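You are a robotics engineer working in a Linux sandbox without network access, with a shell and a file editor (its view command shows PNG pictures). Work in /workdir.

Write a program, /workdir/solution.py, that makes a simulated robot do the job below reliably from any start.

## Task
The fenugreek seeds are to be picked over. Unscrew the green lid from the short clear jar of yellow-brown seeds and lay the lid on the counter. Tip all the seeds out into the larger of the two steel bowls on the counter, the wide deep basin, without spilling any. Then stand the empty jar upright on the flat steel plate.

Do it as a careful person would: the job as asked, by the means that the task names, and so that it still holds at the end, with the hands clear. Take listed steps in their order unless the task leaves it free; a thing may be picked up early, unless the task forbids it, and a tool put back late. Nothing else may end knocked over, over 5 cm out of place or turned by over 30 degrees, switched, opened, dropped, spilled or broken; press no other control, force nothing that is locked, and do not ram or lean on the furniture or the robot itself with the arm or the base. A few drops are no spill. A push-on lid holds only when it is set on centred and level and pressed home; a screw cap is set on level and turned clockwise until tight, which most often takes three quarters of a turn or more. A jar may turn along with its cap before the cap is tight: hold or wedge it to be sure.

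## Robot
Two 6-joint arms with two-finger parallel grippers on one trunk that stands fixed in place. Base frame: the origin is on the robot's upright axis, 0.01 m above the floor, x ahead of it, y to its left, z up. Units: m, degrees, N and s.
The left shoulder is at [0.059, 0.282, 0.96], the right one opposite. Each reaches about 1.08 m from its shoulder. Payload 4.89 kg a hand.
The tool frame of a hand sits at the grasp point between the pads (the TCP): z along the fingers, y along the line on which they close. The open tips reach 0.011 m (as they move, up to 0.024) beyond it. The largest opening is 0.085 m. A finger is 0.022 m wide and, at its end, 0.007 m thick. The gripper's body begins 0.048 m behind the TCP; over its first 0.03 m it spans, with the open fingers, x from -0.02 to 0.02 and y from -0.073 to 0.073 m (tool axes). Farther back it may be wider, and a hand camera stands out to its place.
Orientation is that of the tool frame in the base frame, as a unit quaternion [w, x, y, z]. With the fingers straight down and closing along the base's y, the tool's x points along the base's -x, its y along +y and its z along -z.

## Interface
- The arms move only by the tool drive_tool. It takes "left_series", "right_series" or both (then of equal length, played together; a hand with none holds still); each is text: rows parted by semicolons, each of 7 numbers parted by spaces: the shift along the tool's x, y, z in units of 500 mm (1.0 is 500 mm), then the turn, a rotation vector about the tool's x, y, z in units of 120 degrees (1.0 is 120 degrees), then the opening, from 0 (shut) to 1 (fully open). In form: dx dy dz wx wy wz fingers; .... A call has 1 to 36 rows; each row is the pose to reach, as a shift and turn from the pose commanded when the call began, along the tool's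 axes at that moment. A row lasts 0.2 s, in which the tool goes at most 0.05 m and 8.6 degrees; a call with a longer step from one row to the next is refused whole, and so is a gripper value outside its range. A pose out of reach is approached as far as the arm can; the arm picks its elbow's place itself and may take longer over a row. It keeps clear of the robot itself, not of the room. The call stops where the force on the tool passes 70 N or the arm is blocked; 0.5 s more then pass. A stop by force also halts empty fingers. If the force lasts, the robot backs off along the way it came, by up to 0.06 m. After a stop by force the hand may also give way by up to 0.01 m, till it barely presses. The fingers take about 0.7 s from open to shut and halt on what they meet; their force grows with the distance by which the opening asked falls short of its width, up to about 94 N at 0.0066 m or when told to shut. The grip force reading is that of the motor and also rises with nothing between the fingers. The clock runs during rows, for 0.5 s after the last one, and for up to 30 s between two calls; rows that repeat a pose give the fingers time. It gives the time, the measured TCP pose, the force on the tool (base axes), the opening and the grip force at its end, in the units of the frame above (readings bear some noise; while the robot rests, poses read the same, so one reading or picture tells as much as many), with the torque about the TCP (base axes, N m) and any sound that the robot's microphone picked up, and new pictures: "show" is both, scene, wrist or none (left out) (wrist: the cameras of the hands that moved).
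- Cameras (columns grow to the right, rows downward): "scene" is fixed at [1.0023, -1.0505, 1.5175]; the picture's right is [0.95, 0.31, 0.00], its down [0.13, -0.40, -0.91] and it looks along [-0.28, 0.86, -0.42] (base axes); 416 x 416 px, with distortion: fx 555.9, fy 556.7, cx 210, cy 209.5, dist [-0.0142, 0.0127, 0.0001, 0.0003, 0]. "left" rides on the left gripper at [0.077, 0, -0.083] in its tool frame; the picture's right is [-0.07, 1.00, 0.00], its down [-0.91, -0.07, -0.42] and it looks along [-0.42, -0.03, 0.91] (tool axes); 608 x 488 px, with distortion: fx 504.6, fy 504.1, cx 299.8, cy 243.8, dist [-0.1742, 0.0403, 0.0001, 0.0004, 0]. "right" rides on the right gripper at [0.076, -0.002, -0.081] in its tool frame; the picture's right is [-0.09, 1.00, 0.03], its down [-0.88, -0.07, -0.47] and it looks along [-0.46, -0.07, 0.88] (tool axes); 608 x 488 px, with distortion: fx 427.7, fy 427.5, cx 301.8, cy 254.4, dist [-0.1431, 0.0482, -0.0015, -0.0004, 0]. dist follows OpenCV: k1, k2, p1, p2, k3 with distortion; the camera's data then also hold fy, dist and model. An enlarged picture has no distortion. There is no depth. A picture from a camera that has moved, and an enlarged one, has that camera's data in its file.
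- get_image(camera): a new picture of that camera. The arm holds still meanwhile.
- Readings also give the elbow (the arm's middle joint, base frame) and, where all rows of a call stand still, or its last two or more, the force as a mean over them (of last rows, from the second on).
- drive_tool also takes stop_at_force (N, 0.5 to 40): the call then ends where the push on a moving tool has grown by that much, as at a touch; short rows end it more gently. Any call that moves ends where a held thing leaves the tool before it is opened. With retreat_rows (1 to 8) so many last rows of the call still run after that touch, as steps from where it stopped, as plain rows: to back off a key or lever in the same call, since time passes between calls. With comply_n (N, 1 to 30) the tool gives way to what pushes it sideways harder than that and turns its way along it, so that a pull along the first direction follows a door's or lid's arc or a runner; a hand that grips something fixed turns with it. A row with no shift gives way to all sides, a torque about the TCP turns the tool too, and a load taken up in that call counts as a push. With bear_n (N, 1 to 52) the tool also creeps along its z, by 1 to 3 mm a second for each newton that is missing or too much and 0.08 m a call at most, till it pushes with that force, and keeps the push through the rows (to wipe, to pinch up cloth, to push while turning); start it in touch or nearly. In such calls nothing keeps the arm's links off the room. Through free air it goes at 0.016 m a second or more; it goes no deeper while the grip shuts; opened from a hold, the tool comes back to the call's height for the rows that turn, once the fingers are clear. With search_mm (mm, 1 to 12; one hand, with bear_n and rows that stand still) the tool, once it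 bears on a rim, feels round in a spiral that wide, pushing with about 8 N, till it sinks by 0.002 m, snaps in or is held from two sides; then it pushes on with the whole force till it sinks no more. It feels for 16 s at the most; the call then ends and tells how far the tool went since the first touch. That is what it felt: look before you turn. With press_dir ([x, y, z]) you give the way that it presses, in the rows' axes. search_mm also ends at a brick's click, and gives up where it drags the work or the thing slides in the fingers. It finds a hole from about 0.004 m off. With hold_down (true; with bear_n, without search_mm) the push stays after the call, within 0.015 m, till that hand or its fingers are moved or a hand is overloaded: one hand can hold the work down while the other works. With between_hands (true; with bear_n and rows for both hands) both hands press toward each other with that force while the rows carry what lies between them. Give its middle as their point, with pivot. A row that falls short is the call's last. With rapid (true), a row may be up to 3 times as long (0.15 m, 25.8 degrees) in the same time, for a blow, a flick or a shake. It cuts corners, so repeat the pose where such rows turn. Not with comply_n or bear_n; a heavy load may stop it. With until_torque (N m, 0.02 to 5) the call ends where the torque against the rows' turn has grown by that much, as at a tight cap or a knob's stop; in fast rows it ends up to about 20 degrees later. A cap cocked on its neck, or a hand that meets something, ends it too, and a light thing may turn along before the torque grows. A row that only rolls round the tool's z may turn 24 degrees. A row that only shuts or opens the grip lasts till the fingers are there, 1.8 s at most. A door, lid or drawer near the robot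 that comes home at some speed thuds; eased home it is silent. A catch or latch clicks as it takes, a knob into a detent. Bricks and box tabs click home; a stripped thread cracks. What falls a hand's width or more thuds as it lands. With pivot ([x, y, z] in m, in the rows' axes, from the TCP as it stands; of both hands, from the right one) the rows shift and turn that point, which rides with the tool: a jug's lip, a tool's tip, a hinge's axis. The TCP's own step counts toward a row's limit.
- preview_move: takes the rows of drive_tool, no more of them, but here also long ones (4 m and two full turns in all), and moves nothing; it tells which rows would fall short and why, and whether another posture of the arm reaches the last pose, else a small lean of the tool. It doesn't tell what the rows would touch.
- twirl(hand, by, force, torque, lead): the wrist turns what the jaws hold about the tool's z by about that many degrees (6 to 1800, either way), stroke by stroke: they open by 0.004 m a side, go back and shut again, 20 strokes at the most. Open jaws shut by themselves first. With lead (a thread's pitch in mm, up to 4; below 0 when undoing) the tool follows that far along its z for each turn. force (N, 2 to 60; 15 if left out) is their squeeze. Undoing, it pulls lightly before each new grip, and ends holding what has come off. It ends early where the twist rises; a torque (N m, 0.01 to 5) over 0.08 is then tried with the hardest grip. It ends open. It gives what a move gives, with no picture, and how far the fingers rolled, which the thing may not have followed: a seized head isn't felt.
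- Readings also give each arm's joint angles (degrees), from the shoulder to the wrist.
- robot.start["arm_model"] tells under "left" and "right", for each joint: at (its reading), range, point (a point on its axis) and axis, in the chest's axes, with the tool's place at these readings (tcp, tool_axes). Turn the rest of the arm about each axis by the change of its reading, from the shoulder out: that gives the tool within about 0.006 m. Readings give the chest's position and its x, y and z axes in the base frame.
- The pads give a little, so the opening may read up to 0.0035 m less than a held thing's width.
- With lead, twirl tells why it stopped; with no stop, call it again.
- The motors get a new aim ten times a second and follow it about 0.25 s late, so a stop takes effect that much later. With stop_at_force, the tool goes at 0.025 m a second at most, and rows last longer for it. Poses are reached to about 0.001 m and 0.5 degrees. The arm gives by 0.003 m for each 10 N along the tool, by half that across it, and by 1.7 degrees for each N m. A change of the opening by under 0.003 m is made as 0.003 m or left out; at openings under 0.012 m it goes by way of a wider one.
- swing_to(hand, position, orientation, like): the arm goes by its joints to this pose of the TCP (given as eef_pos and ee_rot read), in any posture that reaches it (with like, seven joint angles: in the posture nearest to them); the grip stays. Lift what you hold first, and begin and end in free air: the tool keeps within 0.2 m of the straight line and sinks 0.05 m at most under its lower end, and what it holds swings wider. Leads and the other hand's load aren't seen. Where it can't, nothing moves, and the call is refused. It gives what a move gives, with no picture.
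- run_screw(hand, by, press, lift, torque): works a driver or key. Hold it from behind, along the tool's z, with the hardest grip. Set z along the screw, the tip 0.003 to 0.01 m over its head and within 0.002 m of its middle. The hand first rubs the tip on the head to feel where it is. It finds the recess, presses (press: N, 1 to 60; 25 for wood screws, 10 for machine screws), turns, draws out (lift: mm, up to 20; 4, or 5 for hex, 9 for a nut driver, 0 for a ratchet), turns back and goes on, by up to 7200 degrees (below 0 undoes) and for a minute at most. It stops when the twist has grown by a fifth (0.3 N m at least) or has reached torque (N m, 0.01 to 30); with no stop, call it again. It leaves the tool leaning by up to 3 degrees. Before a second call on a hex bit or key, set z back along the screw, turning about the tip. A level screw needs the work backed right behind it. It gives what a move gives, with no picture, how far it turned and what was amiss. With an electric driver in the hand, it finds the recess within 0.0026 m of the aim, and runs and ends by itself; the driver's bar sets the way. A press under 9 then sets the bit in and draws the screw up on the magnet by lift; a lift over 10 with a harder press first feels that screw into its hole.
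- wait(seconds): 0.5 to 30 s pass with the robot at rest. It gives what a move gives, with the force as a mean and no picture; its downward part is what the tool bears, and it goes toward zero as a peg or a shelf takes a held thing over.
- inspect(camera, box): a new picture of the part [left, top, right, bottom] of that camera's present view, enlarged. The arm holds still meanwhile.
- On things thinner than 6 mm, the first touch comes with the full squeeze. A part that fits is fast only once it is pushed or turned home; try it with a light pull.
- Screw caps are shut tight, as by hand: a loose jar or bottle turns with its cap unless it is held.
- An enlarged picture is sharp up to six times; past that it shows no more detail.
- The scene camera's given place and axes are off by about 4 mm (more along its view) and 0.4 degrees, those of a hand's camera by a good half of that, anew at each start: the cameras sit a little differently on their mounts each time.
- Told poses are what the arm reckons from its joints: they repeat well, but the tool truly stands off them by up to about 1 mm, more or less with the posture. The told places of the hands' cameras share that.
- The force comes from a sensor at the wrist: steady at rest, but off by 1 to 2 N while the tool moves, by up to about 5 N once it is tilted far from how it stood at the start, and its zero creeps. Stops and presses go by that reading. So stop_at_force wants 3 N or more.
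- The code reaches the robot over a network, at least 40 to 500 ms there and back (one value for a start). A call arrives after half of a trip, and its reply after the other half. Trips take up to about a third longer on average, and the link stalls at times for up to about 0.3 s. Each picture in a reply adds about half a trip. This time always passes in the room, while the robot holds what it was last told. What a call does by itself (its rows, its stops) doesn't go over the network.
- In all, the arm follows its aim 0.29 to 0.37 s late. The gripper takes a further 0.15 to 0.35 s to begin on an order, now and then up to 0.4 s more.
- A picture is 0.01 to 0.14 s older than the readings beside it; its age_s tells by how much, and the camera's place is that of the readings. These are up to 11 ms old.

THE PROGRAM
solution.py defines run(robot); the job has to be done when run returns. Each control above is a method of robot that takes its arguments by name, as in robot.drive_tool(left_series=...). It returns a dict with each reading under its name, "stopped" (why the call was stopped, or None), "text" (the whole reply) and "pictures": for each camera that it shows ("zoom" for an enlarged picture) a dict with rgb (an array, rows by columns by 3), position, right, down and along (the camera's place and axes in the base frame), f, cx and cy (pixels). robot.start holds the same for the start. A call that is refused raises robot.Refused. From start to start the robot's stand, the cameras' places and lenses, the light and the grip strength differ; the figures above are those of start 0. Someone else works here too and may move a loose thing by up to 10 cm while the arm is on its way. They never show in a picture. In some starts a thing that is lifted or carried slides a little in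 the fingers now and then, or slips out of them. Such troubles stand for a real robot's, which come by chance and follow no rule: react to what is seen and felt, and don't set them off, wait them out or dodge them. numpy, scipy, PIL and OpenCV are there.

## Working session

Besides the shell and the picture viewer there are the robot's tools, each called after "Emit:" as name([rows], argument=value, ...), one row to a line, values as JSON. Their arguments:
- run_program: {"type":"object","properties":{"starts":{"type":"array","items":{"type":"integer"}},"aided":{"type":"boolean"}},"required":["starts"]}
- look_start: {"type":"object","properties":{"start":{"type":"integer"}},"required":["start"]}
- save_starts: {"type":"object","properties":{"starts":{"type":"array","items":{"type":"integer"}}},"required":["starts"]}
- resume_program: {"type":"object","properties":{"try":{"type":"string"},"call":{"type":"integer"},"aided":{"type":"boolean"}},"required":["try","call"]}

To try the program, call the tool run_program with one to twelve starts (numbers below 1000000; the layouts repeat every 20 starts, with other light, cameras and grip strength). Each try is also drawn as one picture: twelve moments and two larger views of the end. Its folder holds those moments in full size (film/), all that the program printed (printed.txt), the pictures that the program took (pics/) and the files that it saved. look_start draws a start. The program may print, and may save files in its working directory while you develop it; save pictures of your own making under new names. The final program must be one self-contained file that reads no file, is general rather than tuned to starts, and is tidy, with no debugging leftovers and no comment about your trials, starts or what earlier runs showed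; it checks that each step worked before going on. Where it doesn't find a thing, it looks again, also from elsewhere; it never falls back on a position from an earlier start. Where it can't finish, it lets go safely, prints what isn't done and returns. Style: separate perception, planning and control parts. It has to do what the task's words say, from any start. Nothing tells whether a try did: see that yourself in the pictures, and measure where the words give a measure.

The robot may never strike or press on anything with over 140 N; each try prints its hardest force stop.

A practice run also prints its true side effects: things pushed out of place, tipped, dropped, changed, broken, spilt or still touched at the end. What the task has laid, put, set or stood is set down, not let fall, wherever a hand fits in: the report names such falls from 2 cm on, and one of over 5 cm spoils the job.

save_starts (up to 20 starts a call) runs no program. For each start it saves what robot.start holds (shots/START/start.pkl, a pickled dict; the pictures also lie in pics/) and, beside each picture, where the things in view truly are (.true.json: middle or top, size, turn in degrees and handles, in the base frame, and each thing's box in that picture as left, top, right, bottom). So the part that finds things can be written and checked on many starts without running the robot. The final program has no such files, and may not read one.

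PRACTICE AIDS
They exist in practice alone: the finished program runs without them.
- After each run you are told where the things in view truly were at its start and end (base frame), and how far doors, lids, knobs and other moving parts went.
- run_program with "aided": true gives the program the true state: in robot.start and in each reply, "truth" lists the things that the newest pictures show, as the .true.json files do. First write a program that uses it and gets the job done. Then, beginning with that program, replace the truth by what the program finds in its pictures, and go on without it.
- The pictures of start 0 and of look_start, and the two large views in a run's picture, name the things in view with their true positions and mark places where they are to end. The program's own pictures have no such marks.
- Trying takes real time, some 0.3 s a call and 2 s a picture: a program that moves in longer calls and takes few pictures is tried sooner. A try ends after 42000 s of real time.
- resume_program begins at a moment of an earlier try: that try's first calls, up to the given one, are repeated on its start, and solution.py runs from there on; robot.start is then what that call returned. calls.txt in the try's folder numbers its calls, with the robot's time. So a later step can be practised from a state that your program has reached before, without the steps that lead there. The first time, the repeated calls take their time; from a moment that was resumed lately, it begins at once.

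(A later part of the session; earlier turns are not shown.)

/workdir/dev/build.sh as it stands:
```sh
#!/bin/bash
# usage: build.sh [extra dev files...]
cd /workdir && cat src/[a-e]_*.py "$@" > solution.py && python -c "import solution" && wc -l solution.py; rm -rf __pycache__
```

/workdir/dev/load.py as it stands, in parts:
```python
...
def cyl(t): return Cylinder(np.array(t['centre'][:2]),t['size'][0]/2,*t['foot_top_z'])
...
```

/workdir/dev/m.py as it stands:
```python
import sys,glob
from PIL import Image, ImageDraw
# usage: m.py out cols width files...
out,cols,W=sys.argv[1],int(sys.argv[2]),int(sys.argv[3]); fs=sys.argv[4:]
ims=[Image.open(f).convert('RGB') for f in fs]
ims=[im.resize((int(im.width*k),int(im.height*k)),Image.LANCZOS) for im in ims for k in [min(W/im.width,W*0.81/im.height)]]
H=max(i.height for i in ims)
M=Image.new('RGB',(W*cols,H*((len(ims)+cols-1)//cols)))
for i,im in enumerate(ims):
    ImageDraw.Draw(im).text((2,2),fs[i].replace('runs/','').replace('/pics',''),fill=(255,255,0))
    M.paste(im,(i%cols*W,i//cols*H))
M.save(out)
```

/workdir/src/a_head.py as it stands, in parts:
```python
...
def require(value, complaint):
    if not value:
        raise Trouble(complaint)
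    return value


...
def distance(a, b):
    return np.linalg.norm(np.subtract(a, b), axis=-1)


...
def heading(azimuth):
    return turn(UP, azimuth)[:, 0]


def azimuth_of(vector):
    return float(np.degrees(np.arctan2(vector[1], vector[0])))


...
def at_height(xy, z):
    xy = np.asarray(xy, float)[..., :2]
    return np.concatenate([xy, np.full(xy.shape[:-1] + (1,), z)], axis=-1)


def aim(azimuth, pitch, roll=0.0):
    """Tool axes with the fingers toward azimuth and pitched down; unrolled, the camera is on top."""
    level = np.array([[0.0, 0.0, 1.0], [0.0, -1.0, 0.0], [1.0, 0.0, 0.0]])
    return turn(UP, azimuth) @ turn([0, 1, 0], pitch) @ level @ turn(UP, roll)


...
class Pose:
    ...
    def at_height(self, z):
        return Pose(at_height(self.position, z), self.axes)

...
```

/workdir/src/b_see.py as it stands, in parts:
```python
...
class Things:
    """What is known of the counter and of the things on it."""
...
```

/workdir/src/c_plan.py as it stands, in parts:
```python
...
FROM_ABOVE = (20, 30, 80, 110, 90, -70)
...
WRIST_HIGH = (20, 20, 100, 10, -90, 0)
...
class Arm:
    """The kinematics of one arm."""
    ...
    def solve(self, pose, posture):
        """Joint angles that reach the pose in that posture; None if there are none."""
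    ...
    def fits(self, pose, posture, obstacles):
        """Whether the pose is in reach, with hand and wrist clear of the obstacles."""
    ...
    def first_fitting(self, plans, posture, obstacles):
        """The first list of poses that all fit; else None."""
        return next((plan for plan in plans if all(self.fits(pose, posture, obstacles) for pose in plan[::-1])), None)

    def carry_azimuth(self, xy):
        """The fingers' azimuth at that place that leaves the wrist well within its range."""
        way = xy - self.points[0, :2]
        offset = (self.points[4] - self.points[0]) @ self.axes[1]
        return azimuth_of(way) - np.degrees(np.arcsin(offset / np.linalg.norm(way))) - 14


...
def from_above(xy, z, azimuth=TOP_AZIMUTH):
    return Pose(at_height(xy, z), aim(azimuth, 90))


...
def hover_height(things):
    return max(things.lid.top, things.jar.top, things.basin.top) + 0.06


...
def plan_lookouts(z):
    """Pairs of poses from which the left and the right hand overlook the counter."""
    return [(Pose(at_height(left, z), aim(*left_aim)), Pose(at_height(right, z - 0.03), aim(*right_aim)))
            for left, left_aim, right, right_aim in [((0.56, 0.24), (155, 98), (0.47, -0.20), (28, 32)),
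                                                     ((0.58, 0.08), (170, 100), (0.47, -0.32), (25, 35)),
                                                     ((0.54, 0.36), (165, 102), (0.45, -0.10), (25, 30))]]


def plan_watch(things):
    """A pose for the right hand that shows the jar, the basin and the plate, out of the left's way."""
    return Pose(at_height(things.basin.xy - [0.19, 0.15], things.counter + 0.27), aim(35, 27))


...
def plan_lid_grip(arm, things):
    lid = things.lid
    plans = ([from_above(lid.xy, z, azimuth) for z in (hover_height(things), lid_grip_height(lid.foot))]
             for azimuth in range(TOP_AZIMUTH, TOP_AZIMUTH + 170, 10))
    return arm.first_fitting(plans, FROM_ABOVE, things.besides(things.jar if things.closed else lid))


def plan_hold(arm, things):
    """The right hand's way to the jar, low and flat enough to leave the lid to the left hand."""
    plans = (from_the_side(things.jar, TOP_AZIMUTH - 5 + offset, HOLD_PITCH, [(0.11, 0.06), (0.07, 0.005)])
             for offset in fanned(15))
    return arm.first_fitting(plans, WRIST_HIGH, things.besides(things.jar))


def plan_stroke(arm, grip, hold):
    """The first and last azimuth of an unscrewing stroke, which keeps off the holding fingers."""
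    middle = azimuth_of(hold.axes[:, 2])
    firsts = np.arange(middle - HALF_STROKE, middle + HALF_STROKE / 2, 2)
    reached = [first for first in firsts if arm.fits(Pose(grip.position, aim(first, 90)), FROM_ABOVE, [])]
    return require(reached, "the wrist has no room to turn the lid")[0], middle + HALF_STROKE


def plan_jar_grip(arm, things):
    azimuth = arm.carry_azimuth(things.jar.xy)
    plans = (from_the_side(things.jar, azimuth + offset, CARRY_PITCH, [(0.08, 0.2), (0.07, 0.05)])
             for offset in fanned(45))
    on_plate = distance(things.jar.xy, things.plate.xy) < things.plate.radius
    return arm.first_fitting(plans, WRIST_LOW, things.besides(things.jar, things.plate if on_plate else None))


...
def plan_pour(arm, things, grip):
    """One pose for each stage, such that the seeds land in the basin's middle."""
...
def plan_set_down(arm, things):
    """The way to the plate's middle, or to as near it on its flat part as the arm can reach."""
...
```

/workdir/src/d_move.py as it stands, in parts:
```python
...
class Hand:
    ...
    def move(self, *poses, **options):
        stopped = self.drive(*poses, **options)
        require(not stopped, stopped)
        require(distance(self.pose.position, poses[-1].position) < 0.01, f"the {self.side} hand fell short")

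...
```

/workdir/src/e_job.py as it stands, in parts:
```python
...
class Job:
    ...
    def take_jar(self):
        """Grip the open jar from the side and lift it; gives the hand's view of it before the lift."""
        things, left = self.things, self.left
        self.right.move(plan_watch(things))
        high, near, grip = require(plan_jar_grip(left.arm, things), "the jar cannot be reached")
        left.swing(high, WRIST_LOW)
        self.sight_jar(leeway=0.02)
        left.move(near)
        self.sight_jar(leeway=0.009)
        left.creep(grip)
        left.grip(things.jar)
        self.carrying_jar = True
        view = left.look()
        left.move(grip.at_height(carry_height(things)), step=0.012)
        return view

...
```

```bash
cd /workdir && ls shots/0 && cat > dev/t8.py <<'EOF'
exec(open('/workdir/dev/load.py').read())
def truth_things(n):
    T={}
    for f in glob.glob('shots/%d/**/*.true.json'%n,recursive=True):
        t=json.load(open(f)); t=t['things'] if isinstance(t,dict) else t
        T.update({x['name']:x for x in t})
    J=cyl(T['fenugreek jar'])
    return Things(J.foot,cyl(T['jar lid']),J,cyl(T['steel basin']),cyl(T['steel plate']),[cyl(t) for k,t in T.items() if 'bowl' in k],None)
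az=lambda p: None if not p else round(azimuth_of(p[-1].axes[:,2]))
if __name__=='__main__':
  for n in range(20):
    s=pickle.load(open('shots/%d/start.pkl'%n,'rb')); A=Arm(s,'left'); B=Arm(s,'right')
    try: th=truth_things(n)
    except KeyError as e: print(n,'missing',e); continue
    t=time.time()
    z=(s['left_eef_pos'][2]+s['right_eef_pos'][2])/2
    lk=[(A.solve(a,FROM_ABOVE) is not None)+2*(B.solve(b,WRIST_HIGH) is not None) for a,b in plan_lookouts(z)]
    g=plan_lid_grip(A,th); h=plan_hold(B,th); j=plan_jar_grip(A,th); p=plan_pour(A,th,j[-1]); d=plan_set_down(A,th)
    spot=th.jar.xy+0.145*heading(62)[:2]
    print(n,lk,g and round(azimuth_of(g[-1].axes[:,0])),A.fits(from_above(spot,hover_height(th)),FROM_ABOVE,[]),'hold',az(h),np.round(plan_stroke(A,g[-1],h[-1])),'grip',az(j),round(A.carry_azimuth(th.jar.xy)),'pour',az(p),round(A.carry_azimuth(th.basin.xy)),'set',az(d),round(A.carry_azimuth(th.plate.xy)),d and round(1000*distance(d[-1].position[:2],th.plate.xy)),B.solve(plan_watch(th),WRIST_HIGH),'%.1f'%(time.time()-t))
EOF
python dev/t8.py
```

```text
pics
start.pkl
0 [3, 3, 3] 30 True hold 25 [-7. 65.] grip -31 -31 pour -45 -45 set -33 -33 4 [-23.3 -12.6 116.6 -30.1 -40.7 -36.4] 0.1
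1 [3, 3, 3] 30 True hold 25 [-7. 65.] grip -32 -32 pour -46 -46 set -35 -35 4 [-27.   -9.5 111.6 -35.4 -38.1 -40.5] 0.1
2 [3, 1, 3] 30 True hold 25 [-3. 65.] grip -28 -28 pour -43 -43 set -30 -30 4 [-15.7 -15.3 105.3 -38.8 -46.4 -29. ] 0.1
3 missing 'jar lid'
4 [3, 3, 3] 30 True hold 25 [-7. 65.] grip -30 -30 pour -45 -45 set -33 -33 4 [-22.2 -10.2 111.7 -31.7 -41.5 -35.2] 0.1
5 missing 'jar lid'
6 [3, 1, 3] 30 True hold 25 [-11.  65.] grip -35 -35 pour -49 -49 set -38 -38 24 [-39.6  -5.5  96.5 -61.4 -30.8 -58.7] 0.2
7 [3, 3, 3] 30 True hold 25 [-1. 65.] grip -25 -25 pour -40 -40 set -28 -28 4 [ -6.8 -10.8 108.5 -26.7 -53.6 -22.1] 0.1
8 missing 'jar lid'
9 [3, 3, 3] 30 True hold 25 [-9. 65.] grip -32 -32 pour -47 -47 set -34 -34 4 [-29.8 -12.8 104.7 -48.1 -36.3 -44. ] 0.1
10 [3, 1, 3] 30 True hold 25 [-15.  65.] grip -39 -39 pour -52 -52 set -41 -41 9 None 0.1
11 [3, 3, 3] 30 True hold 25 [ 1. 65.] grip -22 -22 pour -40 -40 set -26 -26 4 [ -1.4 -15.5 103.9 -33.9 -58.1 -18.5] 0.2
12 [3, 1, 3] 30 True hold 25 [ 1. 65.] grip -24 -24 pour -40 -40 set -27 -27 4 [ -7.5  -8.4  94.9 -38.1 -53.  -22.6] 0.2
13 [3, 3, 3] 30 True hold 25 [-1. 65.] grip -24 -24 pour -38 -38 set -27 -27 4 [ -5.1  -1.4 104.7 -20.4 -55.  -20.9] 0.2
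14 [3, 1, 3] 30 True hold 25 [-11.  65.] grip -35 -35 pour -50 -50 set -38 -38 4 None 0.1
15 [3, 3, 3] 30 True hold 25 [-1. 65.] grip -25 -25 pour -39 -39 set -27 -27 4 [ -4.8  -5.2 106.7 -22.1 -55.2 -20.7] 0.2
16 [3, 3, 3] 30 True hold 25 [ 1. 65.] grip -22 -22 pour -37 -37 set -26 -26 4 [ -0.5  -0.  105.2 -16.9 -58.8 -18. ] 0.2
17 [3, 3, 3] 30 True hold 25 [-5. 65.] grip -29 -29 pour -42 -42 set -31 -31 4 [-15.6  -3.9 109.6 -23.  -46.5 -28.9] 0.1
18 [3, 3, 3] 30 True hold 25 [-7. 65.] grip -30 -30 pour -46 -46 set -32 -32 4 [-25.9 -15.1 104.  -47.4 -38.9 -39.2] 0.1
19 [3, 1, 3] 30 True hold 25 [-5. 65.] grip -29 -29 pour -45 -45 set -32 -32 4 [-22.7 -13.1 100.1 -46.6 -41.1 -35.7] 0.1
```

```bash
cd /workdir && python - <<'EOF'
s=open('src/c_plan.py').read()
s=s.replace('''def plan_watch(things):
    """A pose for the right hand that shows the jar, the basin and the plate, out of the left's way."""
    return Pose(at_height(things.basin.xy - [0.19, 0.15], things.counter + 0.27), aim(35, 27))
''','''def plan_watch(arm, things):
    """The right hand's way to where it sees the basin and the plate, out of the left hand's way."""
    position = at_height(things.basin.xy - [0.19, 0.15], things.counter + 0.27)
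    return arm.first_fitting(([Pose(position, aim(azimuth, 26))] for azimuth in range(35, 0, -5)), WRIST_HIGH, [])
''')
s=s.replace("(0.47, -0.32), (25, 35))","(0.47, -0.30), (15, 28))")
open('src/c_plan.py','w').write(s)
s=open('src/e_job.py').read()
s=s.replace("self.right.move(plan_watch(things))",'self.right.move(*require(plan_watch(self.right.arm, things), "the basin cannot be watched"))')
open('src/e_job.py','w').write(s)
EOF
sed -i 's/B.solve(plan_watch(th),WRIST_HIGH)/az(plan_watch(B,th))/' dev/t8.py; python dev/t8.py | cut -c1-14,95-; dev/build.sh dev/spy.py
```

```text
0 [3, 3, 3] 30
1 [3, 3, 3] 30
2 [3, 3, 3] 30
3 missing 'jar
4 [3, 3, 3] 30
5 missing 'jar
6 [3, 3, 3] 30
7 [3, 3, 3] 30
8 missing 'jar
9 [3, 3, 3] 30
10 [3, 3, 3] 3
11 [3, 3, 3] 3
12 [3, 3, 3] 3
13 [3, 3, 3] 3
14 [3, 3, 3] 3
15 [3, 3, 3] 3
16 [3, 3, 3] 3
17 [3, 3, 3] 3
18 [3, 3, 3] 3
19 [3, 3, 3] 3
1250 solution.py
```

Emit:
run_program(starts=[3], aided=true)

```text
start 3: the program ran to its end; ended at 198 s after 98 calls; force stops 0; side effects: none; picture: runs/011_start3/film.png
truly, at the start (base frame, m): fenugreek jar middle [0.729, 0.035, 0.842], turned -96.0 degrees; steel basin middle [0.736, -0.171, 0.845], turned -96.0 degrees; steel plate middle [0.975, -0.111, 0.818], turned -96.0 degrees
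truly, at the end (base frame, m): fenugreek jar middle [0.98, -0.111, 0.846], turned -98.0 degrees; steel basin middle [0.736, -0.171, 0.845], turned -96.0 degrees; steel plate middle [0.975, -0.111, 0.818], turned -96.0 degrees; jar lid middle [0.797, 0.164, 0.816], turned -150.0 degrees; steel bowl middle [0.905, -0.35, 0.833], turned -59.0 degrees; steel tumbler middle [1.055, -0.377, 0.853], turned -141.0 degrees; top drawer unit drawer middle [0.764, -0.281, 0.693], slid to 0.0 (shut 0.0, open 0.44); saucepan middle [1.162, 0.172, 0.848], turned -96.0 degrees
truly, parts that move: top drawer unit drawer slides from 0 (shut) to 440 (open) mm: 0 at the start, 0 to 0 on the way, 0 at the end; kitchen scale tare button slides from 0 (shut) to 2 (open) mm: -0 at the start, -0 to -0 on the way, -0 at the end; right pot cupboard door turns from 0 (shut) to 94 (open) degrees: 0 at the start, 0 to 0 on the way, 0 at the end; second drawer unit drawer slides from 0 (shut) to 440 (open) mm: 0 at the start, 0 to 0 on the way, 0 at the end
Done: unscrewing the lid and laying it on the counter.
Done: tipping the seeds into the basin.
Done: standing the jar on the plate.
```

```bash
cd /workdir && cut -c1-175 runs/011_start3/log.txt
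```

```text
1 swing<survey 1.7 l [0.5601, 0.2402, 1.1935] F [-0.1, 0.6, 0.1] w 0.0853 [  4  -1  86  92  87 -21] 
2 swing<survey 5.7 r [0.4699, -0.2005, 1.163] F [0.0, 1.3, 2.3] w 0.0853 [ -3 -15 105 -36 -64 -18] 
3 look<survey left 
4 look<survey right 
5 survey scene 
6 move<sight_lid<measure_heights 11.3 l [0.7327, 0.0357, 0.9448] F [0.3, 0.4, 0.5] w 0.0853 [  20   42   62  104   90 -130] 
7 look<sight_lid<measure_heights left  lid [4.3 0.7 0.9 2.1] jar [ 4.3  0.7 -0.2  1. ]
8 set_opening<measure_heights<remove_lid 13.4 l [0.7327, 0.0356, 0.9445] F [0.3, 0.1, 0.1] w 0.0 [  20   42   62  104   90 -130] 
9 move<feel_height<measure_heights 14.5 l [0.7318, 0.035, 0.9444] F [0.5, 0.0, 0.1] w 0.0 [  20   42   62  104   90 -130] 
10 move<creep<touch_down 16.5 l [0.7319, 0.0349, 0.9169] F [0.6, -0.2, 1.0] w 0.0 [  20   43   64  107   90 -130] 
11 feel<touch_down<feel_height 19.3 l [0.7319, 0.0345, 0.9023] F [0.5, 0.2, 1.4] w 0.0 [  20   43   65  109   90 -130] stopped in row 10
12 feel<touch_down<feel_height 20.7 l [0.7318, 0.0345, 0.9023] F [0.5, 0.2, 1.3] w 0.0 [  20   43   65  109   90 -130] stopped in row 4 
13 move<feel_height<measure_heights 21.9 l [0.7313, 0.0345, 0.9444] F [0.0, 0.1, 0.2] w 0.0 [  20   42   62  104   90 -130] 
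14 move<feel_height<measure_heights 23.7 l [0.7981, 0.1606, 0.9447] F [0.1, 0.2, 0.7] w 0.0 [  10   43   60  103   90 -141] 
15 move<creep<touch_down 28.7 l [0.798, 0.1604, 0.8427] F [0.5, -0.1, 1.3] w 0.0 [  10   48   67  114   90 -141] 
16 feel<touch_down<feel_height 30.8 l [0.7977, 0.1602, 0.8326] F [0.3, -0.2, 1.4] w 0.0 [  10   48   67  116   90 -141] stopped in row 7 
17 feel<touch_down<feel_height 32.1 l [0.7977, 0.1602, 0.8326] F [0.3, 0.1, 1.8] w 0.0 [  10   48   67  116   90 -141] stopped in row 3 
18 move<feel_height<measure_heights 33.8 l [0.7991, 0.1614, 0.9452] F [0.7, -0.5, -0.3] w 0.0 [   9   43   60  102   90 -141] 
19 set_opening<release<measure_heights 35.7 l [0.799, 0.1611, 0.9449] F [0.6, 0.3, 0.1] w 0.0853 [  10   43   60  102   90 -140] 
20 move<sight_lid<centre_over_lid 37.5 l [0.731, 0.0349, 0.9447] F [0.6, 0.7, 0.3] w 0.0853 [  20   42   62  103   90 -130] 
21 look<sight_lid<centre_over_lid left  lid [ 2.6 -0.6 -0.9  0.3] jar [ 2.6 -0.6 -0.4 -0.7]
22 move<sight_lid<centre_over_lid 43.0 l [0.7315, 0.034, 0.9453] F [0.3, -0.1, 0.4] w 0.0853 [ 20  41  62 104  90  44] 
23 look<sight_lid<centre_over_lid left  lid [ 2.4 -0.8 -0.9  0.3] jar [ 2.4 -0.8 -0.4 -0.7]
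24 move<sight_lid<centre_over_lid 48.6 l [0.7291, 0.0378, 0.9453] F [0.6, 0.4, 0.8] w 0.0853 [  20   41   63  104   90 -131] 
25 look<sight_lid<centre_over_lid left  lid [-0.5  2.8 -0.9  0.3] jar [-0.5  2.8 -0.4 -0.7]
26 move<grip_lid<remove_lid 49.9 l [0.7299, 0.036, 0.9437] F [0.4, 1.0, 0.8] w 0.0853 [  20   41   62  104   90 -130] 
27 move<creep<grip_lid 53.3 l [0.7303, 0.0356, 0.8832] F [0.2, 0.9, 0.9] w 0.0853 [  20   44   67  111   90 -130] 
28 look<grip_lid<remove_lid left  lid [ 0.9  1.  -0.9  0.3] jar [ 0.9  1.  -0.4 -0.7]
29 set_opening<grip<grip_lid 55.0 l [0.7302, 0.0356, 0.8835] F [0.4, 0.9, 1.5] w 0.0592 [  20   44   67  111   90 -130] 
30 move<hold_jar<remove_lid 58.2 r [0.6265, -0.0118, 0.9032] F [-0.7, 1.6, 2.4] w 0.0853 [ 25  27 105  24 -90   0] 
31 move<creep<hold_jar 64.8 r [0.7258, 0.0336, 0.842] F [0.0, 1.8, 1.6] w 0.0853 [ 24  44  86  22 -89  -1] 
32 set_opening<grip<hold_jar 66.4 r [0.7258, 0.0333, 0.8421] F [-0.2, 0.2, 2.0] w 0.0601 [ 24  44  86  22 -89  -1] 
33 set_opening<release<unscrew 67.9 l [0.7302, 0.0358, 0.8835] F [0.1, 0.8, 1.2] w 0.0716 [  20   44   67  111   90 -130] 
34 move<unscrew<remove_lid 70.0 l [0.7297, 0.0361, 0.8824] F [1.0, -0.3, 0.5] w 0.0716 [  20   44   67  111   90 -171] 
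35 set_opening<grip<unscrew 71.3 l [0.7296, 0.0362, 0.8825] F [0.6, 0.6, 0.7] w 0.0592 [  20   44   67  111   90 -171] 
36 move<unscrew<remove_lid 74.2 l [0.7297, 0.036, 0.8832] F [1.1, 0.0, 0.6] w 0.0592 [ 20  44  67 111  90 -95] 
37 set_opening<release<unscrew 75.6 l [0.7297, 0.036, 0.8832] F [0.9, 0.0, 0.6] w 0.0712 [ 20  44  67 111  90 -95] 
38 move<unscrew<remove_lid 78.4 l [0.7299, 0.0357, 0.8836] F [0.3, 0.4, 0.1] w 0.0712 [  20   44   67  111   90 -171] 
39 set_opening<grip<unscrew 79.8 l [0.73, 0.0362, 0.884] F [0.5, 1.3, 0.9] w 0.0592 [  20   44   67  111   90 -171] 
40 move<unscrew<remove_lid 82.6 l [0.7301, 0.0362, 0.8848] F [2.1, 1.2, 2.6] w 0.0592 [ 20  44  67 111  90 -95] 
41 set_opening<release<unscrew 84.0 l [0.7291, 0.0359, 0.8837] F [0.2, 0.2, 0.8] w 0.0712 [ 20  44  67 111  90 -95] 
42 move<unscrew<remove_lid 86.8 l [0.7306, 0.0352, 0.8839] F [0.7, 0.8, -0.1] w 0.0712 [  20   44   67  111   90 -171] 
43 set_opening<grip<unscrew 88.4 l [0.7303, 0.0364, 0.8841] F [0.8, 1.7, 0.8] w 0.0592 [  20   44   67  111   90 -171] 
44 move<unscrew<remove_lid 91.2 l [0.7302, 0.0362, 0.8855] F [0.8, 2.8, 0.1] w 0.0592 [ 20  44  67 111  90 -95] 
45 feel<unscrew<remove_lid 92.6 l [0.7295, 0.0363, 0.8868] F [0.4, 1.5, 0.1] w 0.0592 [ 20  44  67 111  90 -95] stopped in row 4 
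46 move<unscrew<remove_lid 93.7 l [0.7304, 0.036, 0.8857] F [-0.9, 1.8, 2.9] w 0.0592 [ 20  44  67 111  90 -95] 
47 set_opening<release<unscrew 95.1 l [0.7309, 0.0351, 0.8849] F [0.4, -0.2, 0.0] w 0.0712 [ 20  44  67 111  90 -95] 
48 move<unscrew<remove_lid 97.9 l [0.7297, 0.0358, 0.8851] F [1.0, 0.3, 0.5] w 0.0712 [  20   44   67  111   90 -171] 
49 set_opening<grip<unscrew 99.5 l [0.7297, 0.0361, 0.8853] F [0.5, 1.6, 0.9] w 0.0592 [  20   44   67  111   90 -171] 
50 move<unscrew<remove_lid 102.3 l [0.7294, 0.0363, 0.8858] F [0.5, 0.4, 0.2] w 0.0592 [ 20  44  67 111  90 -95] 
51 feel<unscrew<remove_lid 105.7 l [0.7293, 0.0362, 0.9107] F [0.7, 0.7, -0.1] w 0.0592 [ 20  42  66 108  90 -95] 
52 move<lay_lid<remove_lid 108.1 l [0.7984, 0.1648, 0.9112] F [-0.4, -0.2, 0.1] w 0.0592 [   9   44   63  107   90 -106] 
53 move<creep<touch_down 111.7 l [0.7987, 0.1655, 0.843] F [0.4, 0.3, 0.5] w 0.0592 [   9   47   67  115   90 -106] 
54 feel<touch_down<lay_lid 114.3 l [0.7986, 0.1654, 0.8282] F [0.9, 0.3, 2.1] w 0.0592 [   9   48   68  116   90 -106] stopped in row 10
55 feel<touch_down<lay_lid 115.6 l [0.7986, 0.1654, 0.8282] F [1.2, 0.3, 2.1] w 0.0592 [   9   48   68  116   90 -106] stopped in row 3 
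56 set_opening<release<lay_lid 117.0 l [0.7986, 0.1654, 0.8282] F [1.0, 0.5, 1.1] w 0.0853 [   9   48   68  116   90 -106] 
57 set_opening<release<let_go 118.0 l [0.7986, 0.1654, 0.8282] F [1.0, 0.3, 1.1] w 0.0853 [   9   48   68  116   90 -106] 
58 withdraw<let_go<lay_lid 120.0 l [0.7984, 0.1649, 0.9083] F [0.4, 0.2, 0.9] w 0.0853 [   9   44   63  107   90 -106] 
59 withdraw<let_go<lay_lid 121.7 l [0.7514, 0.1825, 1.0081] F [0.8, 0.4, 0.6] w 0.0853 [   8   33   67  100   90 -106] 
60 set_opening<release<let_go 123.3 r [0.7259, 0.0337, 0.8438] F [0.0, 1.5, 1.8] w 0.0853 [ 24  44  86  22 -89  -1] 
61 withdraw<let_go<lay_lid 125.3 r [0.6564, 0.0017, 0.8684] F [0.3, 1.5, 2.3] w 0.0853 [ 24  34 100  27 -89  -1] 
62 withdraw<let_go<lay_lid 126.9 r [0.616, -0.028, 0.9686] F [-0.4, 1.3, 1.6] w 0.0853 [ 23  20 105  17 -88  -1] 
63 look<sight<lay_lid left  lid [ 1.3  1.7 -0.4 -0.2] jar [ 0.9  1.  -0.4 -0.7]
64 move<take_jar<pour_seeds 130.2 r [0.5491, -0.3205, 1.0787] F [-0.2, 1.7, 1.6] w 0.0853 [-30  -2 112 -29 -35 -43] 
65 swing<take_jar<pour_seeds 136.5 l [0.6602, 0.0832, 1.0431] F [-2.4, 1.5, -2.0] w 0.0853 [ 12  17 116 185  72 167] 
66 look<sight<sight_jar left  lid [ 1.   2.2 -0.4 -0.2] jar [ 0.9  1.  -0.4 -0.7]
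67 move<take_jar<pour_seeds 138.9 l [0.6678, 0.0764, 0.8926] F [-3.0, 1.1, -1.5] w 0.0853 [ 12  36 118 207  73 168] 
68 look<sight<sight_jar left  lid [ 1.   2.2 -0.4 -0.2] jar [ 0.9  1.  -0.4 -0.7]
69 move<creep<take_jar 143.7 l [0.727, 0.0386, 0.8429] F [-3.2, 1.0, -1.3] w 0.0853 [ 15  47 105 206  74 169] 
70 set_opening<grip<take_jar 145.9 l [0.727, 0.0387, 0.8429] F [-2.7, 1.0, -1.5] w 0.0609 [ 15  47 105 205  74 168] 
71 look<take_jar<pour_seeds left  lid [ 1.   2.2 -0.4 -0.2] jar [-0.1  0.  -0.4 -0.7]
72 move<take_jar<pour_seeds 149.2 l [0.7265, 0.0379, 0.9647] F [-2.9, 1.5, -3.0] w 0.0609 [ 15  33 105 192  74 169] 
73 move<carry_to<pour_seeds 152.2 l [0.7386, -0.1676, 0.9647] F [-2.2, 1.0, -1.8] w 0.0609 [ 28  47  79 180  76 170] 
74 look<sight<carry_to left  lid [ 1.   2.2 -0.4 -0.2] jar [ -11.1  208.  -121.4 -122.7]
75 look<sight<carry_to right  lid [ 1.   2.2 -0.4 -0.2] jar [ -11.1  208.  -122.4 -122.7]
76 look<pour_seeds left  lid [ 1.   2.2 -0.4 -0.2] jar [ -11.1  207.  -122.4 -122.7]
77 move<pour_seeds 155.8 l [0.8024, -0.147, 0.955] F [-3.6, 0.6, -2.5] w 0.0609 [ 24  55  72 190  70 120] 
78 move<pour_seeds 158.6 l [0.8038, -0.1605, 0.9549] F [-3.8, -0.1, -3.1] w 0.0609 [ 24  61  69 204  68  69] 
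79 move<pour_seeds 161.6 l [0.7917, -0.1678, 0.9598] F [-3.7, -0.1, -3.5] w 0.0609 [ 25  62  69 211  69  51] 
80 move<pour_seeds 165.0 l [0.7676, -0.1745, 0.9849] F [-4.1, 0.4, -3.8] w 0.0609 [ 26  62  70 219  70  29] 
81 move<pour_seeds 168.4 l [0.747, -0.1769, 1.0141] F [-4.4, -0.3, -3.8] w 0.0609 [ 28  61  71 226  71   6] 
82 look<shake_out<pour_seeds left  lid [ 1.   2.2 -0.4 -0.2] jar [ -19.1  217.  -152.4 -187.7]
83 move<pour_seeds 174.7 l [0.7394, -0.1673, 0.965] F [-1.6, 0.5, -1.1] w 0.0609 [ 28  47  79 179  76 170] 
84 look<pour_seeds right  lid [ 1.   2.2 -0.4 -0.2] jar [ -11.1  207.  -122.4 -122.7]
85 move<carry_to<stand_jar 177.8 l [0.8729, -0.0299, 0.9664] F [-2.9, 0.8, -1.8] w 0.0609 [ 16  50  71 175  73 168] 
86 look<sight<carry_to left  lid [ 1.   2.2 -0.4 -0.2] jar [-145.1   70.  -123.4 -123.7]
87 move<carry_to<stand_jar 180.0 l [0.9366, -0.0785, 0.9023] F [-2.8, 0.4, -1.7] w 0.0609 [ 18  66  50 170  75 169] 
88 look<sight<carry_to left  lid [ 1.   2.2 -0.4 -0.2] jar [-209.1  118.   -59.4  -59.7]
89 move<creep<stand_jar 183.3 l [0.9767, -0.1073, 0.8878] F [-3.0, 1.3, -1.3] w 0.0609 [ 19  77  29 159  76 170] 
90 move<creep<touch_down 184.7 l [0.9768, -0.1071, 0.8733] F [-2.4, 0.5, -1.0] w 0.0609 [ 19  78  28 160  76 170] 
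91 feel<touch_down<stand_jar 188.8 l [0.9774, -0.1077, 0.8465] F [-2.7, 0.8, -0.1] w 0.0609 [ 19  81  27 162  76 170] stopped in row 17
92 feel<touch_down<stand_jar 190.2 l [0.9773, -0.1076, 0.8465] F [-2.9, 1.1, -0.3] w 0.0609 [ 19  81  27 162  76 170] stopped in row 3 
93 set_opening<release<stand_jar 191.6 l [0.9774, -0.1076, 0.8465] F [-2.8, 0.8, -1.1] w 0.0853 [ 19  81  27 162  76 170] 
94 set_opening<release<let_go 192.6 l [0.9774, -0.1076, 0.8465] F [-2.6, 0.6, -1.0] w 0.0853 [ 19  81  27 162  76 170] 
95 withdraw<let_go<stand_jar 194.6 l [0.925, -0.0677, 0.8929] F [-2.3, 0.1, -1.9] w 0.0853 [ 18  65  55 172  75 169] 
96 withdraw<let_go<stand_jar 196.4 l [0.8813, -0.0441, 1.0077] F [-3.1, 0.6, -1.8] w 0.0853 [ 17  49  66 169  74 168] 
97 set_opening<release<let_go 197.4 r [0.5496, -0.3206, 1.0782] F [-0.2, 1.0, 1.8] w 0.0853 [-30  -2 112 -29 -35 -43] 
98 look<sight<sight_jar left  lid [ 1.   2.2 -0.4 -0.2] jar [-2.6  3.4 -4.4 -3.7]
```

View /workdir/runs/011_start3/film.png

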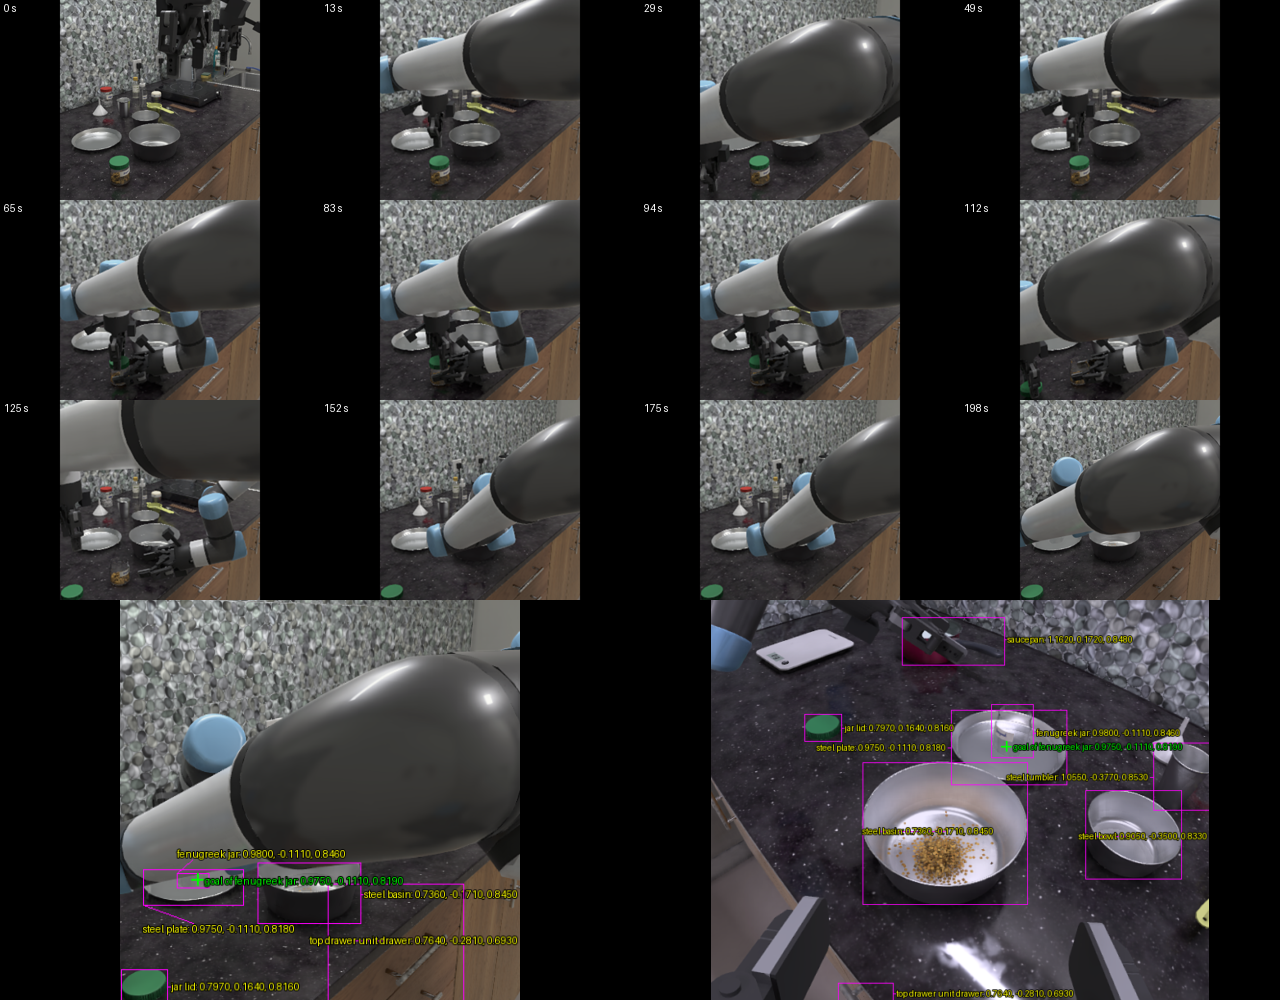

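Emit:
run_program(starts=[2000,2101,2202,2304,2405,2506,2607,2708,2809,2910])

```text
start 2000: the program ran to its end; ended at 191 s after 98 calls; force stops 0; side effects: none; picture: runs/012_start2000/film.png
truly, at the start (base frame, m): fenugreek jar middle [0.65, 0.099, 0.862], turned -89.0 degrees; steel basin middle [0.68, -0.11, 0.865], turned -89.0 degrees; steel plate middle [0.917, -0.023, 0.837], turned -89.0 degrees; jar lid middle [0.65, 0.099, 0.891], turned -89.0 degrees
truly, at the end (base frame, m): fenugreek jar middle [0.919, -0.023, 0.866], turned -91.0 degrees; steel basin middle [0.68, -0.11, 0.865], turned -89.0 degrees; steel plate middle [0.917, -0.023, 0.837], turned -89.0 degrees; jar lid middle [0.717, 0.229, 0.835], turned -162.0 degrees; steel bowl middle [0.92, -0.263, 0.853], turned -59.0 degrees; saucepan middle [1.076, 0.287, 0.868], turned -89.0 degrees; top drawer unit drawer middle [0.721, -0.219, 0.708], slid to 0.0 (shut 0.0, open 0.452)
truly, parts that move: top drawer unit drawer slides from 0 (shut) to 452 (open) mm: 0 at the start, 0 to 0 on the way, 0 at the end; kitchen scale tare button slides from 0 (shut) to 2 (open) mm: -0 at the start, -0 to -0 on the way, -0 at the end; second drawer unit drawer slides from 0 (shut) to 452 (open) mm: 0 at the start, 0 to 0 on the way, 0 at the end; right pot cupboard door turns from 0 (shut) to 94 (open) degrees: 0 at the start, 0 to 0 on the way, 0 at the end
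Done: unscrewing the lid and laying it on the counter.
Done: tipping the seeds into the basin.
Done: standing the jar on the plate.

start 2101: the program ran to its end; ended at 199 s after 98 calls; force stops 0; side effects: none; picture: runs/012_start2101/film.png
truly, at the start (base frame, m): fenugreek jar middle [0.683, 0.078, 0.885], turned -93.0 degrees; steel basin middle [0.701, -0.136, 0.888], turned -93.0 degrees; steel plate middle [0.948, -0.061, 0.86], turned -93.0 degrees; jar lid middle [0.683, 0.078, 0.915], turned -93.0 degrees
truly, at the end (base frame, m): fenugreek jar middle [0.943, -0.064, 0.889], turned -96.0 degrees; steel basin middle [0.701, -0.136, 0.888], turned -93.0 degrees; steel plate middle [0.948, -0.061, 0.86], turned -93.0 degrees; jar lid middle [0.749, 0.207, 0.858], turned -158.0 degrees; steel bowl middle [0.934, -0.254, 0.876], turned -101.0 degrees; top drawer unit drawer middle [0.736, -0.25, 0.729], slid to 0.0 (shut 0.0, open 0.46); saucepan middle [1.128, 0.244, 0.891], turned -93.0 degrees; strainer middle [0.864, -0.42, 0.87], turned -143.0 degrees
truly, parts that move: top drawer unit drawer slides from 0 (shut) to 460 (open) mm: 0 at the start, 0 to 0 on the way, 0 at the end; kitchen scale tare button slides from 0 (shut) to 2 (open) mm: -0 at the start, -0 to -0 on the way, -0 at the end; second drawer unit drawer slides from 0 (shut) to 460 (open) mm: 0 at the start, 0 to 0 on the way, 0 at the end; right pot cupboard door turns from 0 (shut) to 94 (open) degrees: 0 at the start, 0 to 0 on the way, 0 at the end
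Done: unscrewing the lid and laying it on the counter.
Done: tipping the seeds into the basin.
Done: standing the jar on the plate.

start 2202: the program ran to its end; ended at 197 s after 97 calls; force stops 0; side effects: none; picture: runs/012_start2202/film.png
truly, at the start (base frame, m): fenugreek jar middle [0.623, 0.147, 0.949], turned -85.0 degrees; steel basin middle [0.672, -0.076, 0.953], turned -85.0 degrees; steel plate middle [0.921, 0.037, 0.922], turned -85.0 degrees; jar lid middle [0.623, 0.147, 0.981], turned -85.0 degrees
truly, at the end (base frame, m): fenugreek jar middle [0.918, 0.042, 0.954], turned -86.0 degrees; steel basin middle [0.672, -0.076, 0.953], turned -85.0 degrees; steel plate middle [0.921, 0.037, 0.922], turned -85.0 degrees; jar lid middle [0.691, 0.279, 0.921], turned -174.0 degrees; steel bowl middle [0.878, -0.194, 0.939], turned -35.0 degrees; saucepan middle [1.069, 0.383, 0.956], turned -85.0 degrees; steel tumbler middle [1.088, -0.226, 0.961], turned -101.0 degrees
Done: unscrewing the lid and laying it on the counter.
Done: tipping the seeds into the basin.
Done: standing the jar on the plate.

start 2304: the program ran to its end; ended at 195 s after 98 calls; force stops 0; side effects: none; picture: runs/012_start2304/film.png
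truly, at the start (base frame, m): fenugreek jar middle [0.676, 0.099, 0.881], turned -91.0 degrees; steel basin middle [0.7, -0.113, 0.884], turned -91.0 degrees; steel plate middle [0.942, -0.032, 0.856], turned -91.0 degrees; jar lid middle [0.676, 0.099, 0.911], turned -91.0 degrees
truly, at the end (base frame, m): fenugreek jar middle [0.936, -0.028, 0.885], turned -90.0 degrees; steel basin middle [0.7, -0.113, 0.884], turned -91.0 degrees; steel plate middle [0.942, -0.032, 0.856], turned -91.0 degrees; jar lid middle [0.746, 0.225, 0.854], turned -165.0 degrees; steel bowl middle [0.873, -0.271, 0.872], turned -56.0 degrees; top drawer unit drawer middle [0.738, -0.224, 0.727], slid to 0.0 (shut 0.0, open 0.455); saucepan middle [1.112, 0.275, 0.887], turned -91.0 degrees; steel tumbler middle [1.066, -0.303, 0.892], turned -84.0 degrees
truly, parts that move: top drawer unit drawer slides from 0 (shut) to 455 (open) mm: 0 at the start, 0 to 0 on the way, 0 at the end; kitchen scale tare button slides from 0 (shut) to 2 (open) mm: -0 at the start, -0 to -0 on the way, -0 at the end; second drawer unit drawer slides from 0 (shut) to 455 (open) mm: 0 at the start, 0 to 0 on the way, 0 at the end; right pot cupboard door turns from 0 (shut) to 94 (open) degrees: 0 at the start, 0 to 0 on the way, 0 at the end
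Done: unscrewing the lid and laying it on the counter.
Done: tipping the seeds into the basin.
Done: standing the jar on the plate.

start 2405: the program ran to its end; ended at 226 s after 103 calls; force stops 0; side effects: none; picture: runs/012_start2405/film.png
truly, at the start (base frame, m): fenugreek jar middle [0.696, 0.164, 0.99], turned -85.0 degrees; steel basin middle [0.748, -0.07, 0.993], turned -85.0 degrees; steel plate middle [1.009, 0.049, 0.961], turned -85.0 degrees
truly, at the end (base frame, m): fenugreek jar middle [1.01, 0.05, 0.994], turned -85.0 degrees; steel basin middle [0.748, -0.07, 0.993], turned -85.0 degrees; steel plate middle [1.009, 0.049, 0.961], turned -85.0 degrees; jar lid middle [0.764, 0.293, 0.959], turned -114.0 degrees; steel bowl middle [0.971, -0.193, 0.979], turned -74.0 degrees; steel tumbler middle [1.134, -0.236, 1.002], turned -46.0 degrees
truly, parts that move: top drawer unit drawer slides from 0 (shut) to 513 (open) mm: 0 at the start, 0 to 0 on the way, 0 at the end; kitchen scale tare button slides from 0 (shut) to 2 (open) mm: -0 at the start, -0 to -0 on the way, -0 at the end
Done: unscrewing the lid and laying it on the counter.
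Done: tipping the seeds into the basin.
Done: standing the jar on the plate.

start 2506: the program ran to its end; ended at 224 s after 98 calls; force stops 0; side effects: none; picture: runs/012_start2506/film.png
truly, at the start (base frame, m): fenugreek jar middle [0.703, 0.03, 0.989], turned -95.0 degrees; steel basin middle [0.714, -0.21, 0.993], turned -95.0 degrees; steel plate middle [0.991, -0.137, 0.961], turned -95.0 degrees
truly, at the end (base frame, m): fenugreek jar middle [0.975, -0.122, 0.994], turned -99.0 degrees; steel basin middle [0.714, -0.21, 0.993], turned -95.0 degrees; steel plate middle [0.991, -0.137, 0.961], turned -95.0 degrees; jar lid middle [0.771, 0.161, 0.959], turned -149.0 degrees; steel bowl middle [0.884, -0.358, 0.979], turned -112.0 degrees
truly, parts that move: top drawer unit drawer slides from 0 (shut) to 512 (open) mm: 0 at the start, 0 to 0 on the way, 0 at the end; kitchen scale tare button slides from 0 (shut) to 2 (open) mm: -0 at the start, -0 to -0 on the way, -0 at the end
Done: unscrewing the lid and laying it on the counter.
Done: tipping the seeds into the basin.
Done: standing the jar on the plate.

start 2607: the program ran to its end; ended at 220 s after 105 calls; force stops 0; side effects: none; picture: runs/012_start2607/film.png
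truly, at the start (base frame, m): fenugreek jar middle [0.648, 0.169, 0.898], turned -86.0 degrees; steel basin middle [0.693, -0.043, 0.902], turned -86.0 degrees; steel plate middle [0.93, 0.062, 0.873], turned -86.0 degrees; jar lid middle [0.648, 0.169, 0.929], turned -86.0 degrees
truly, at the end (base frame, m): fenugreek jar middle [0.922, 0.066, 0.902], turned -84.0 degrees; steel basin middle [0.693, -0.043, 0.902], turned -86.0 degrees; steel plate middle [0.93, 0.062, 0.873], turned -86.0 degrees; jar lid middle [0.718, 0.3, 0.871], turned -116.0 degrees; steel bowl middle [0.944, -0.184, 0.889], turned -67.0 degrees; top drawer unit drawer middle [0.742, -0.152, 0.741], slid to 0.0 (shut 0.0, open 0.463); saucepan middle [1.073, 0.389, 0.904], turned -86.0 degrees; funnel middle [1.18, -0.091, 0.907], turned -33.0 degrees
truly, parts that move: top drawer unit drawer slides from 0 (shut) to 463 (open) mm: 0 at the start, 0 to 0 on the way, 0 at the end; kitchen scale tare button slides from 0 (shut) to 2 (open) mm: -0 at the start, -0 to -0 on the way, -0 at the end; second drawer unit drawer slides from 0 (shut) to 463 (open) mm: 0 at the start, 0 to 0 on the way, 0 at the end
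Done: unscrewing the lid and laying it on the counter.
Done: tipping the seeds into the basin.
Done: standing the jar on the plate.

start 2708: the program ran to its end; ended at 195 s after 99 calls; force stops 0; side effects: none; picture: runs/012_start2708/film.png
truly, at the start (base frame, m): fenugreek jar middle [0.703, 0.117, 0.848], turned -88.0 degrees; steel basin middle [0.74, -0.087, 0.851], turned -88.0 degrees; steel plate middle [0.97, 0.007, 0.823], turned -88.0 degrees; jar lid middle [0.703, 0.117, 0.877], turned -88.0 degrees
truly, at the end (base frame, m): fenugreek jar middle [0.967, 0.01, 0.852], turned -88.0 degrees; steel basin middle [0.74, -0.087, 0.851], turned -88.0 degrees; steel plate middle [0.97, 0.007, 0.823], turned -88.0 degrees; jar lid middle [0.768, 0.247, 0.822], turned -166.0 degrees; steel bowl middle [0.931, -0.241, 0.839], turned -115.0 degrees; top drawer unit drawer middle [0.783, -0.193, 0.697], slid to 0.0 (shut 0.0, open 0.444); saucepan middle [1.115, 0.316, 0.854], turned -88.0 degrees; steel tumbler middle [1.057, -0.273, 0.859], turned -31.0 degrees
truly, parts that move: top drawer unit drawer slides from 0 (shut) to 444 (open) mm: 0 at the start, 0 to 0 on the way, 0 at the end; kitchen scale tare button slides from 0 (shut) to 2 (open) mm: -0 at the start, -0 to -0 on the way, -0 at the end; right pot cupboard door turns from 0 (shut) to 94 (open) degrees: 0 at the start, 0 to 0 on the way, 0 at the end; second drawer unit drawer slides from 0 (shut) to 444 (open) mm: 0 at the start, 0 to 0 on the way, 0 at the end
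Done: unscrewing the lid and laying it on the counter.
Done: tipping the seeds into the basin.
Done: standing the jar on the plate.

start 2809: the program ran to its end; ended at 195 s after 98 calls; force stops 0; side effects: none; picture: runs/012_start2809/film.png
truly, at the start (base frame, m): fenugreek jar middle [0.646, 0.086, 0.954], turned -88.0 degrees; steel basin middle [0.685, -0.14, 0.958], turned -88.0 degrees; steel plate middle [0.941, -0.038, 0.927], turned -88.0 degrees; jar lid middle [0.646, 0.086, 0.986], turned -88.0 degrees
truly, at the end (base frame, m): fenugreek jar middle [0.937, -0.034, 0.958], turned -90.0 degrees; steel basin middle [0.685, -0.14, 0.958], turned -88.0 degrees; steel plate middle [0.941, -0.038, 0.927], turned -88.0 degrees; jar lid middle [0.715, 0.217, 0.925], turned -153.0 degrees; steel bowl middle [0.955, -0.263, 0.944], turned -50.0 degrees; saucepan middle [1.105, 0.303, 0.961], turned -88.0 degrees; top drawer unit drawer middle [0.733, -0.258, 0.787], slid to 0.0 (shut 0.0, open 0.492); steel tumbler middle [1.097, -0.312, 0.966], turned -107.0 degrees
truly, parts that move: top drawer unit drawer slides from 0 (shut) to 492 (open) mm: 0 at the start, 0 to 0 on the way, 0 at the end
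Done: unscrewing the lid and laying it on the counter.
Done: tipping the seeds into the basin.
Done: standing the jar on the plate.

start 2910: the program ran to its end; ended at 206 s after 98 calls; force stops 0; side effects: none; picture: runs/012_start2910/film.png
truly, at the start (base frame, m): fenugreek jar middle [0.675, -0.012, 0.955], turned -96.0 degrees; steel basin middle [0.681, -0.243, 0.958], turned -96.0 degrees; steel plate middle [0.95, -0.178, 0.927], turned -96.0 degrees; jar lid middle [0.675, -0.012, 0.987], turned -96.0 degrees
truly, at the end (base frame, m): fenugreek jar middle [0.94, -0.173, 0.959], turned -97.0 degrees; steel basin middle [0.681, -0.243, 0.958], turned -96.0 degrees; steel plate middle [0.95, -0.178, 0.927], turned -96.0 degrees; jar lid middle [0.745, 0.116, 0.926], turned -136.0 degrees; steel bowl middle [0.85, -0.432, 0.945], turned -48.0 degrees
truly, parts that move: kitchen scale tare button slides from 0 (shut) to 2 (open) mm: -0 at the start, -0 to -0 on the way, -0 at the end
Done: unscrewing the lid and laying it on the counter.
Done: tipping the seeds into the basin.
Done: standing the jar on the plate.
```

```bash
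cd /workdir && cat > dev/fin.py <<'EOF'
import sys,glob,os
fs=[]
for d in sys.argv[1:]:
    looks=[l for l in open(d+'/log.txt') if ' F [' not in l]
    pics=[f for f in sorted(glob.glob(d+'/pics/*.png')) if '/000_' not in f]
    last=lambda key:[p for l,p in zip(looks,pics) if key in l][-1]
    fs+=[last('shake_out'),last('look<pour_seeds right'),pics[-1]]
os.system('python dev/m.py dev/a.png 6 320 '+' '.join(fs))
EOF
python dev/fin.py runs/012_*
```

```text
(no output)
```

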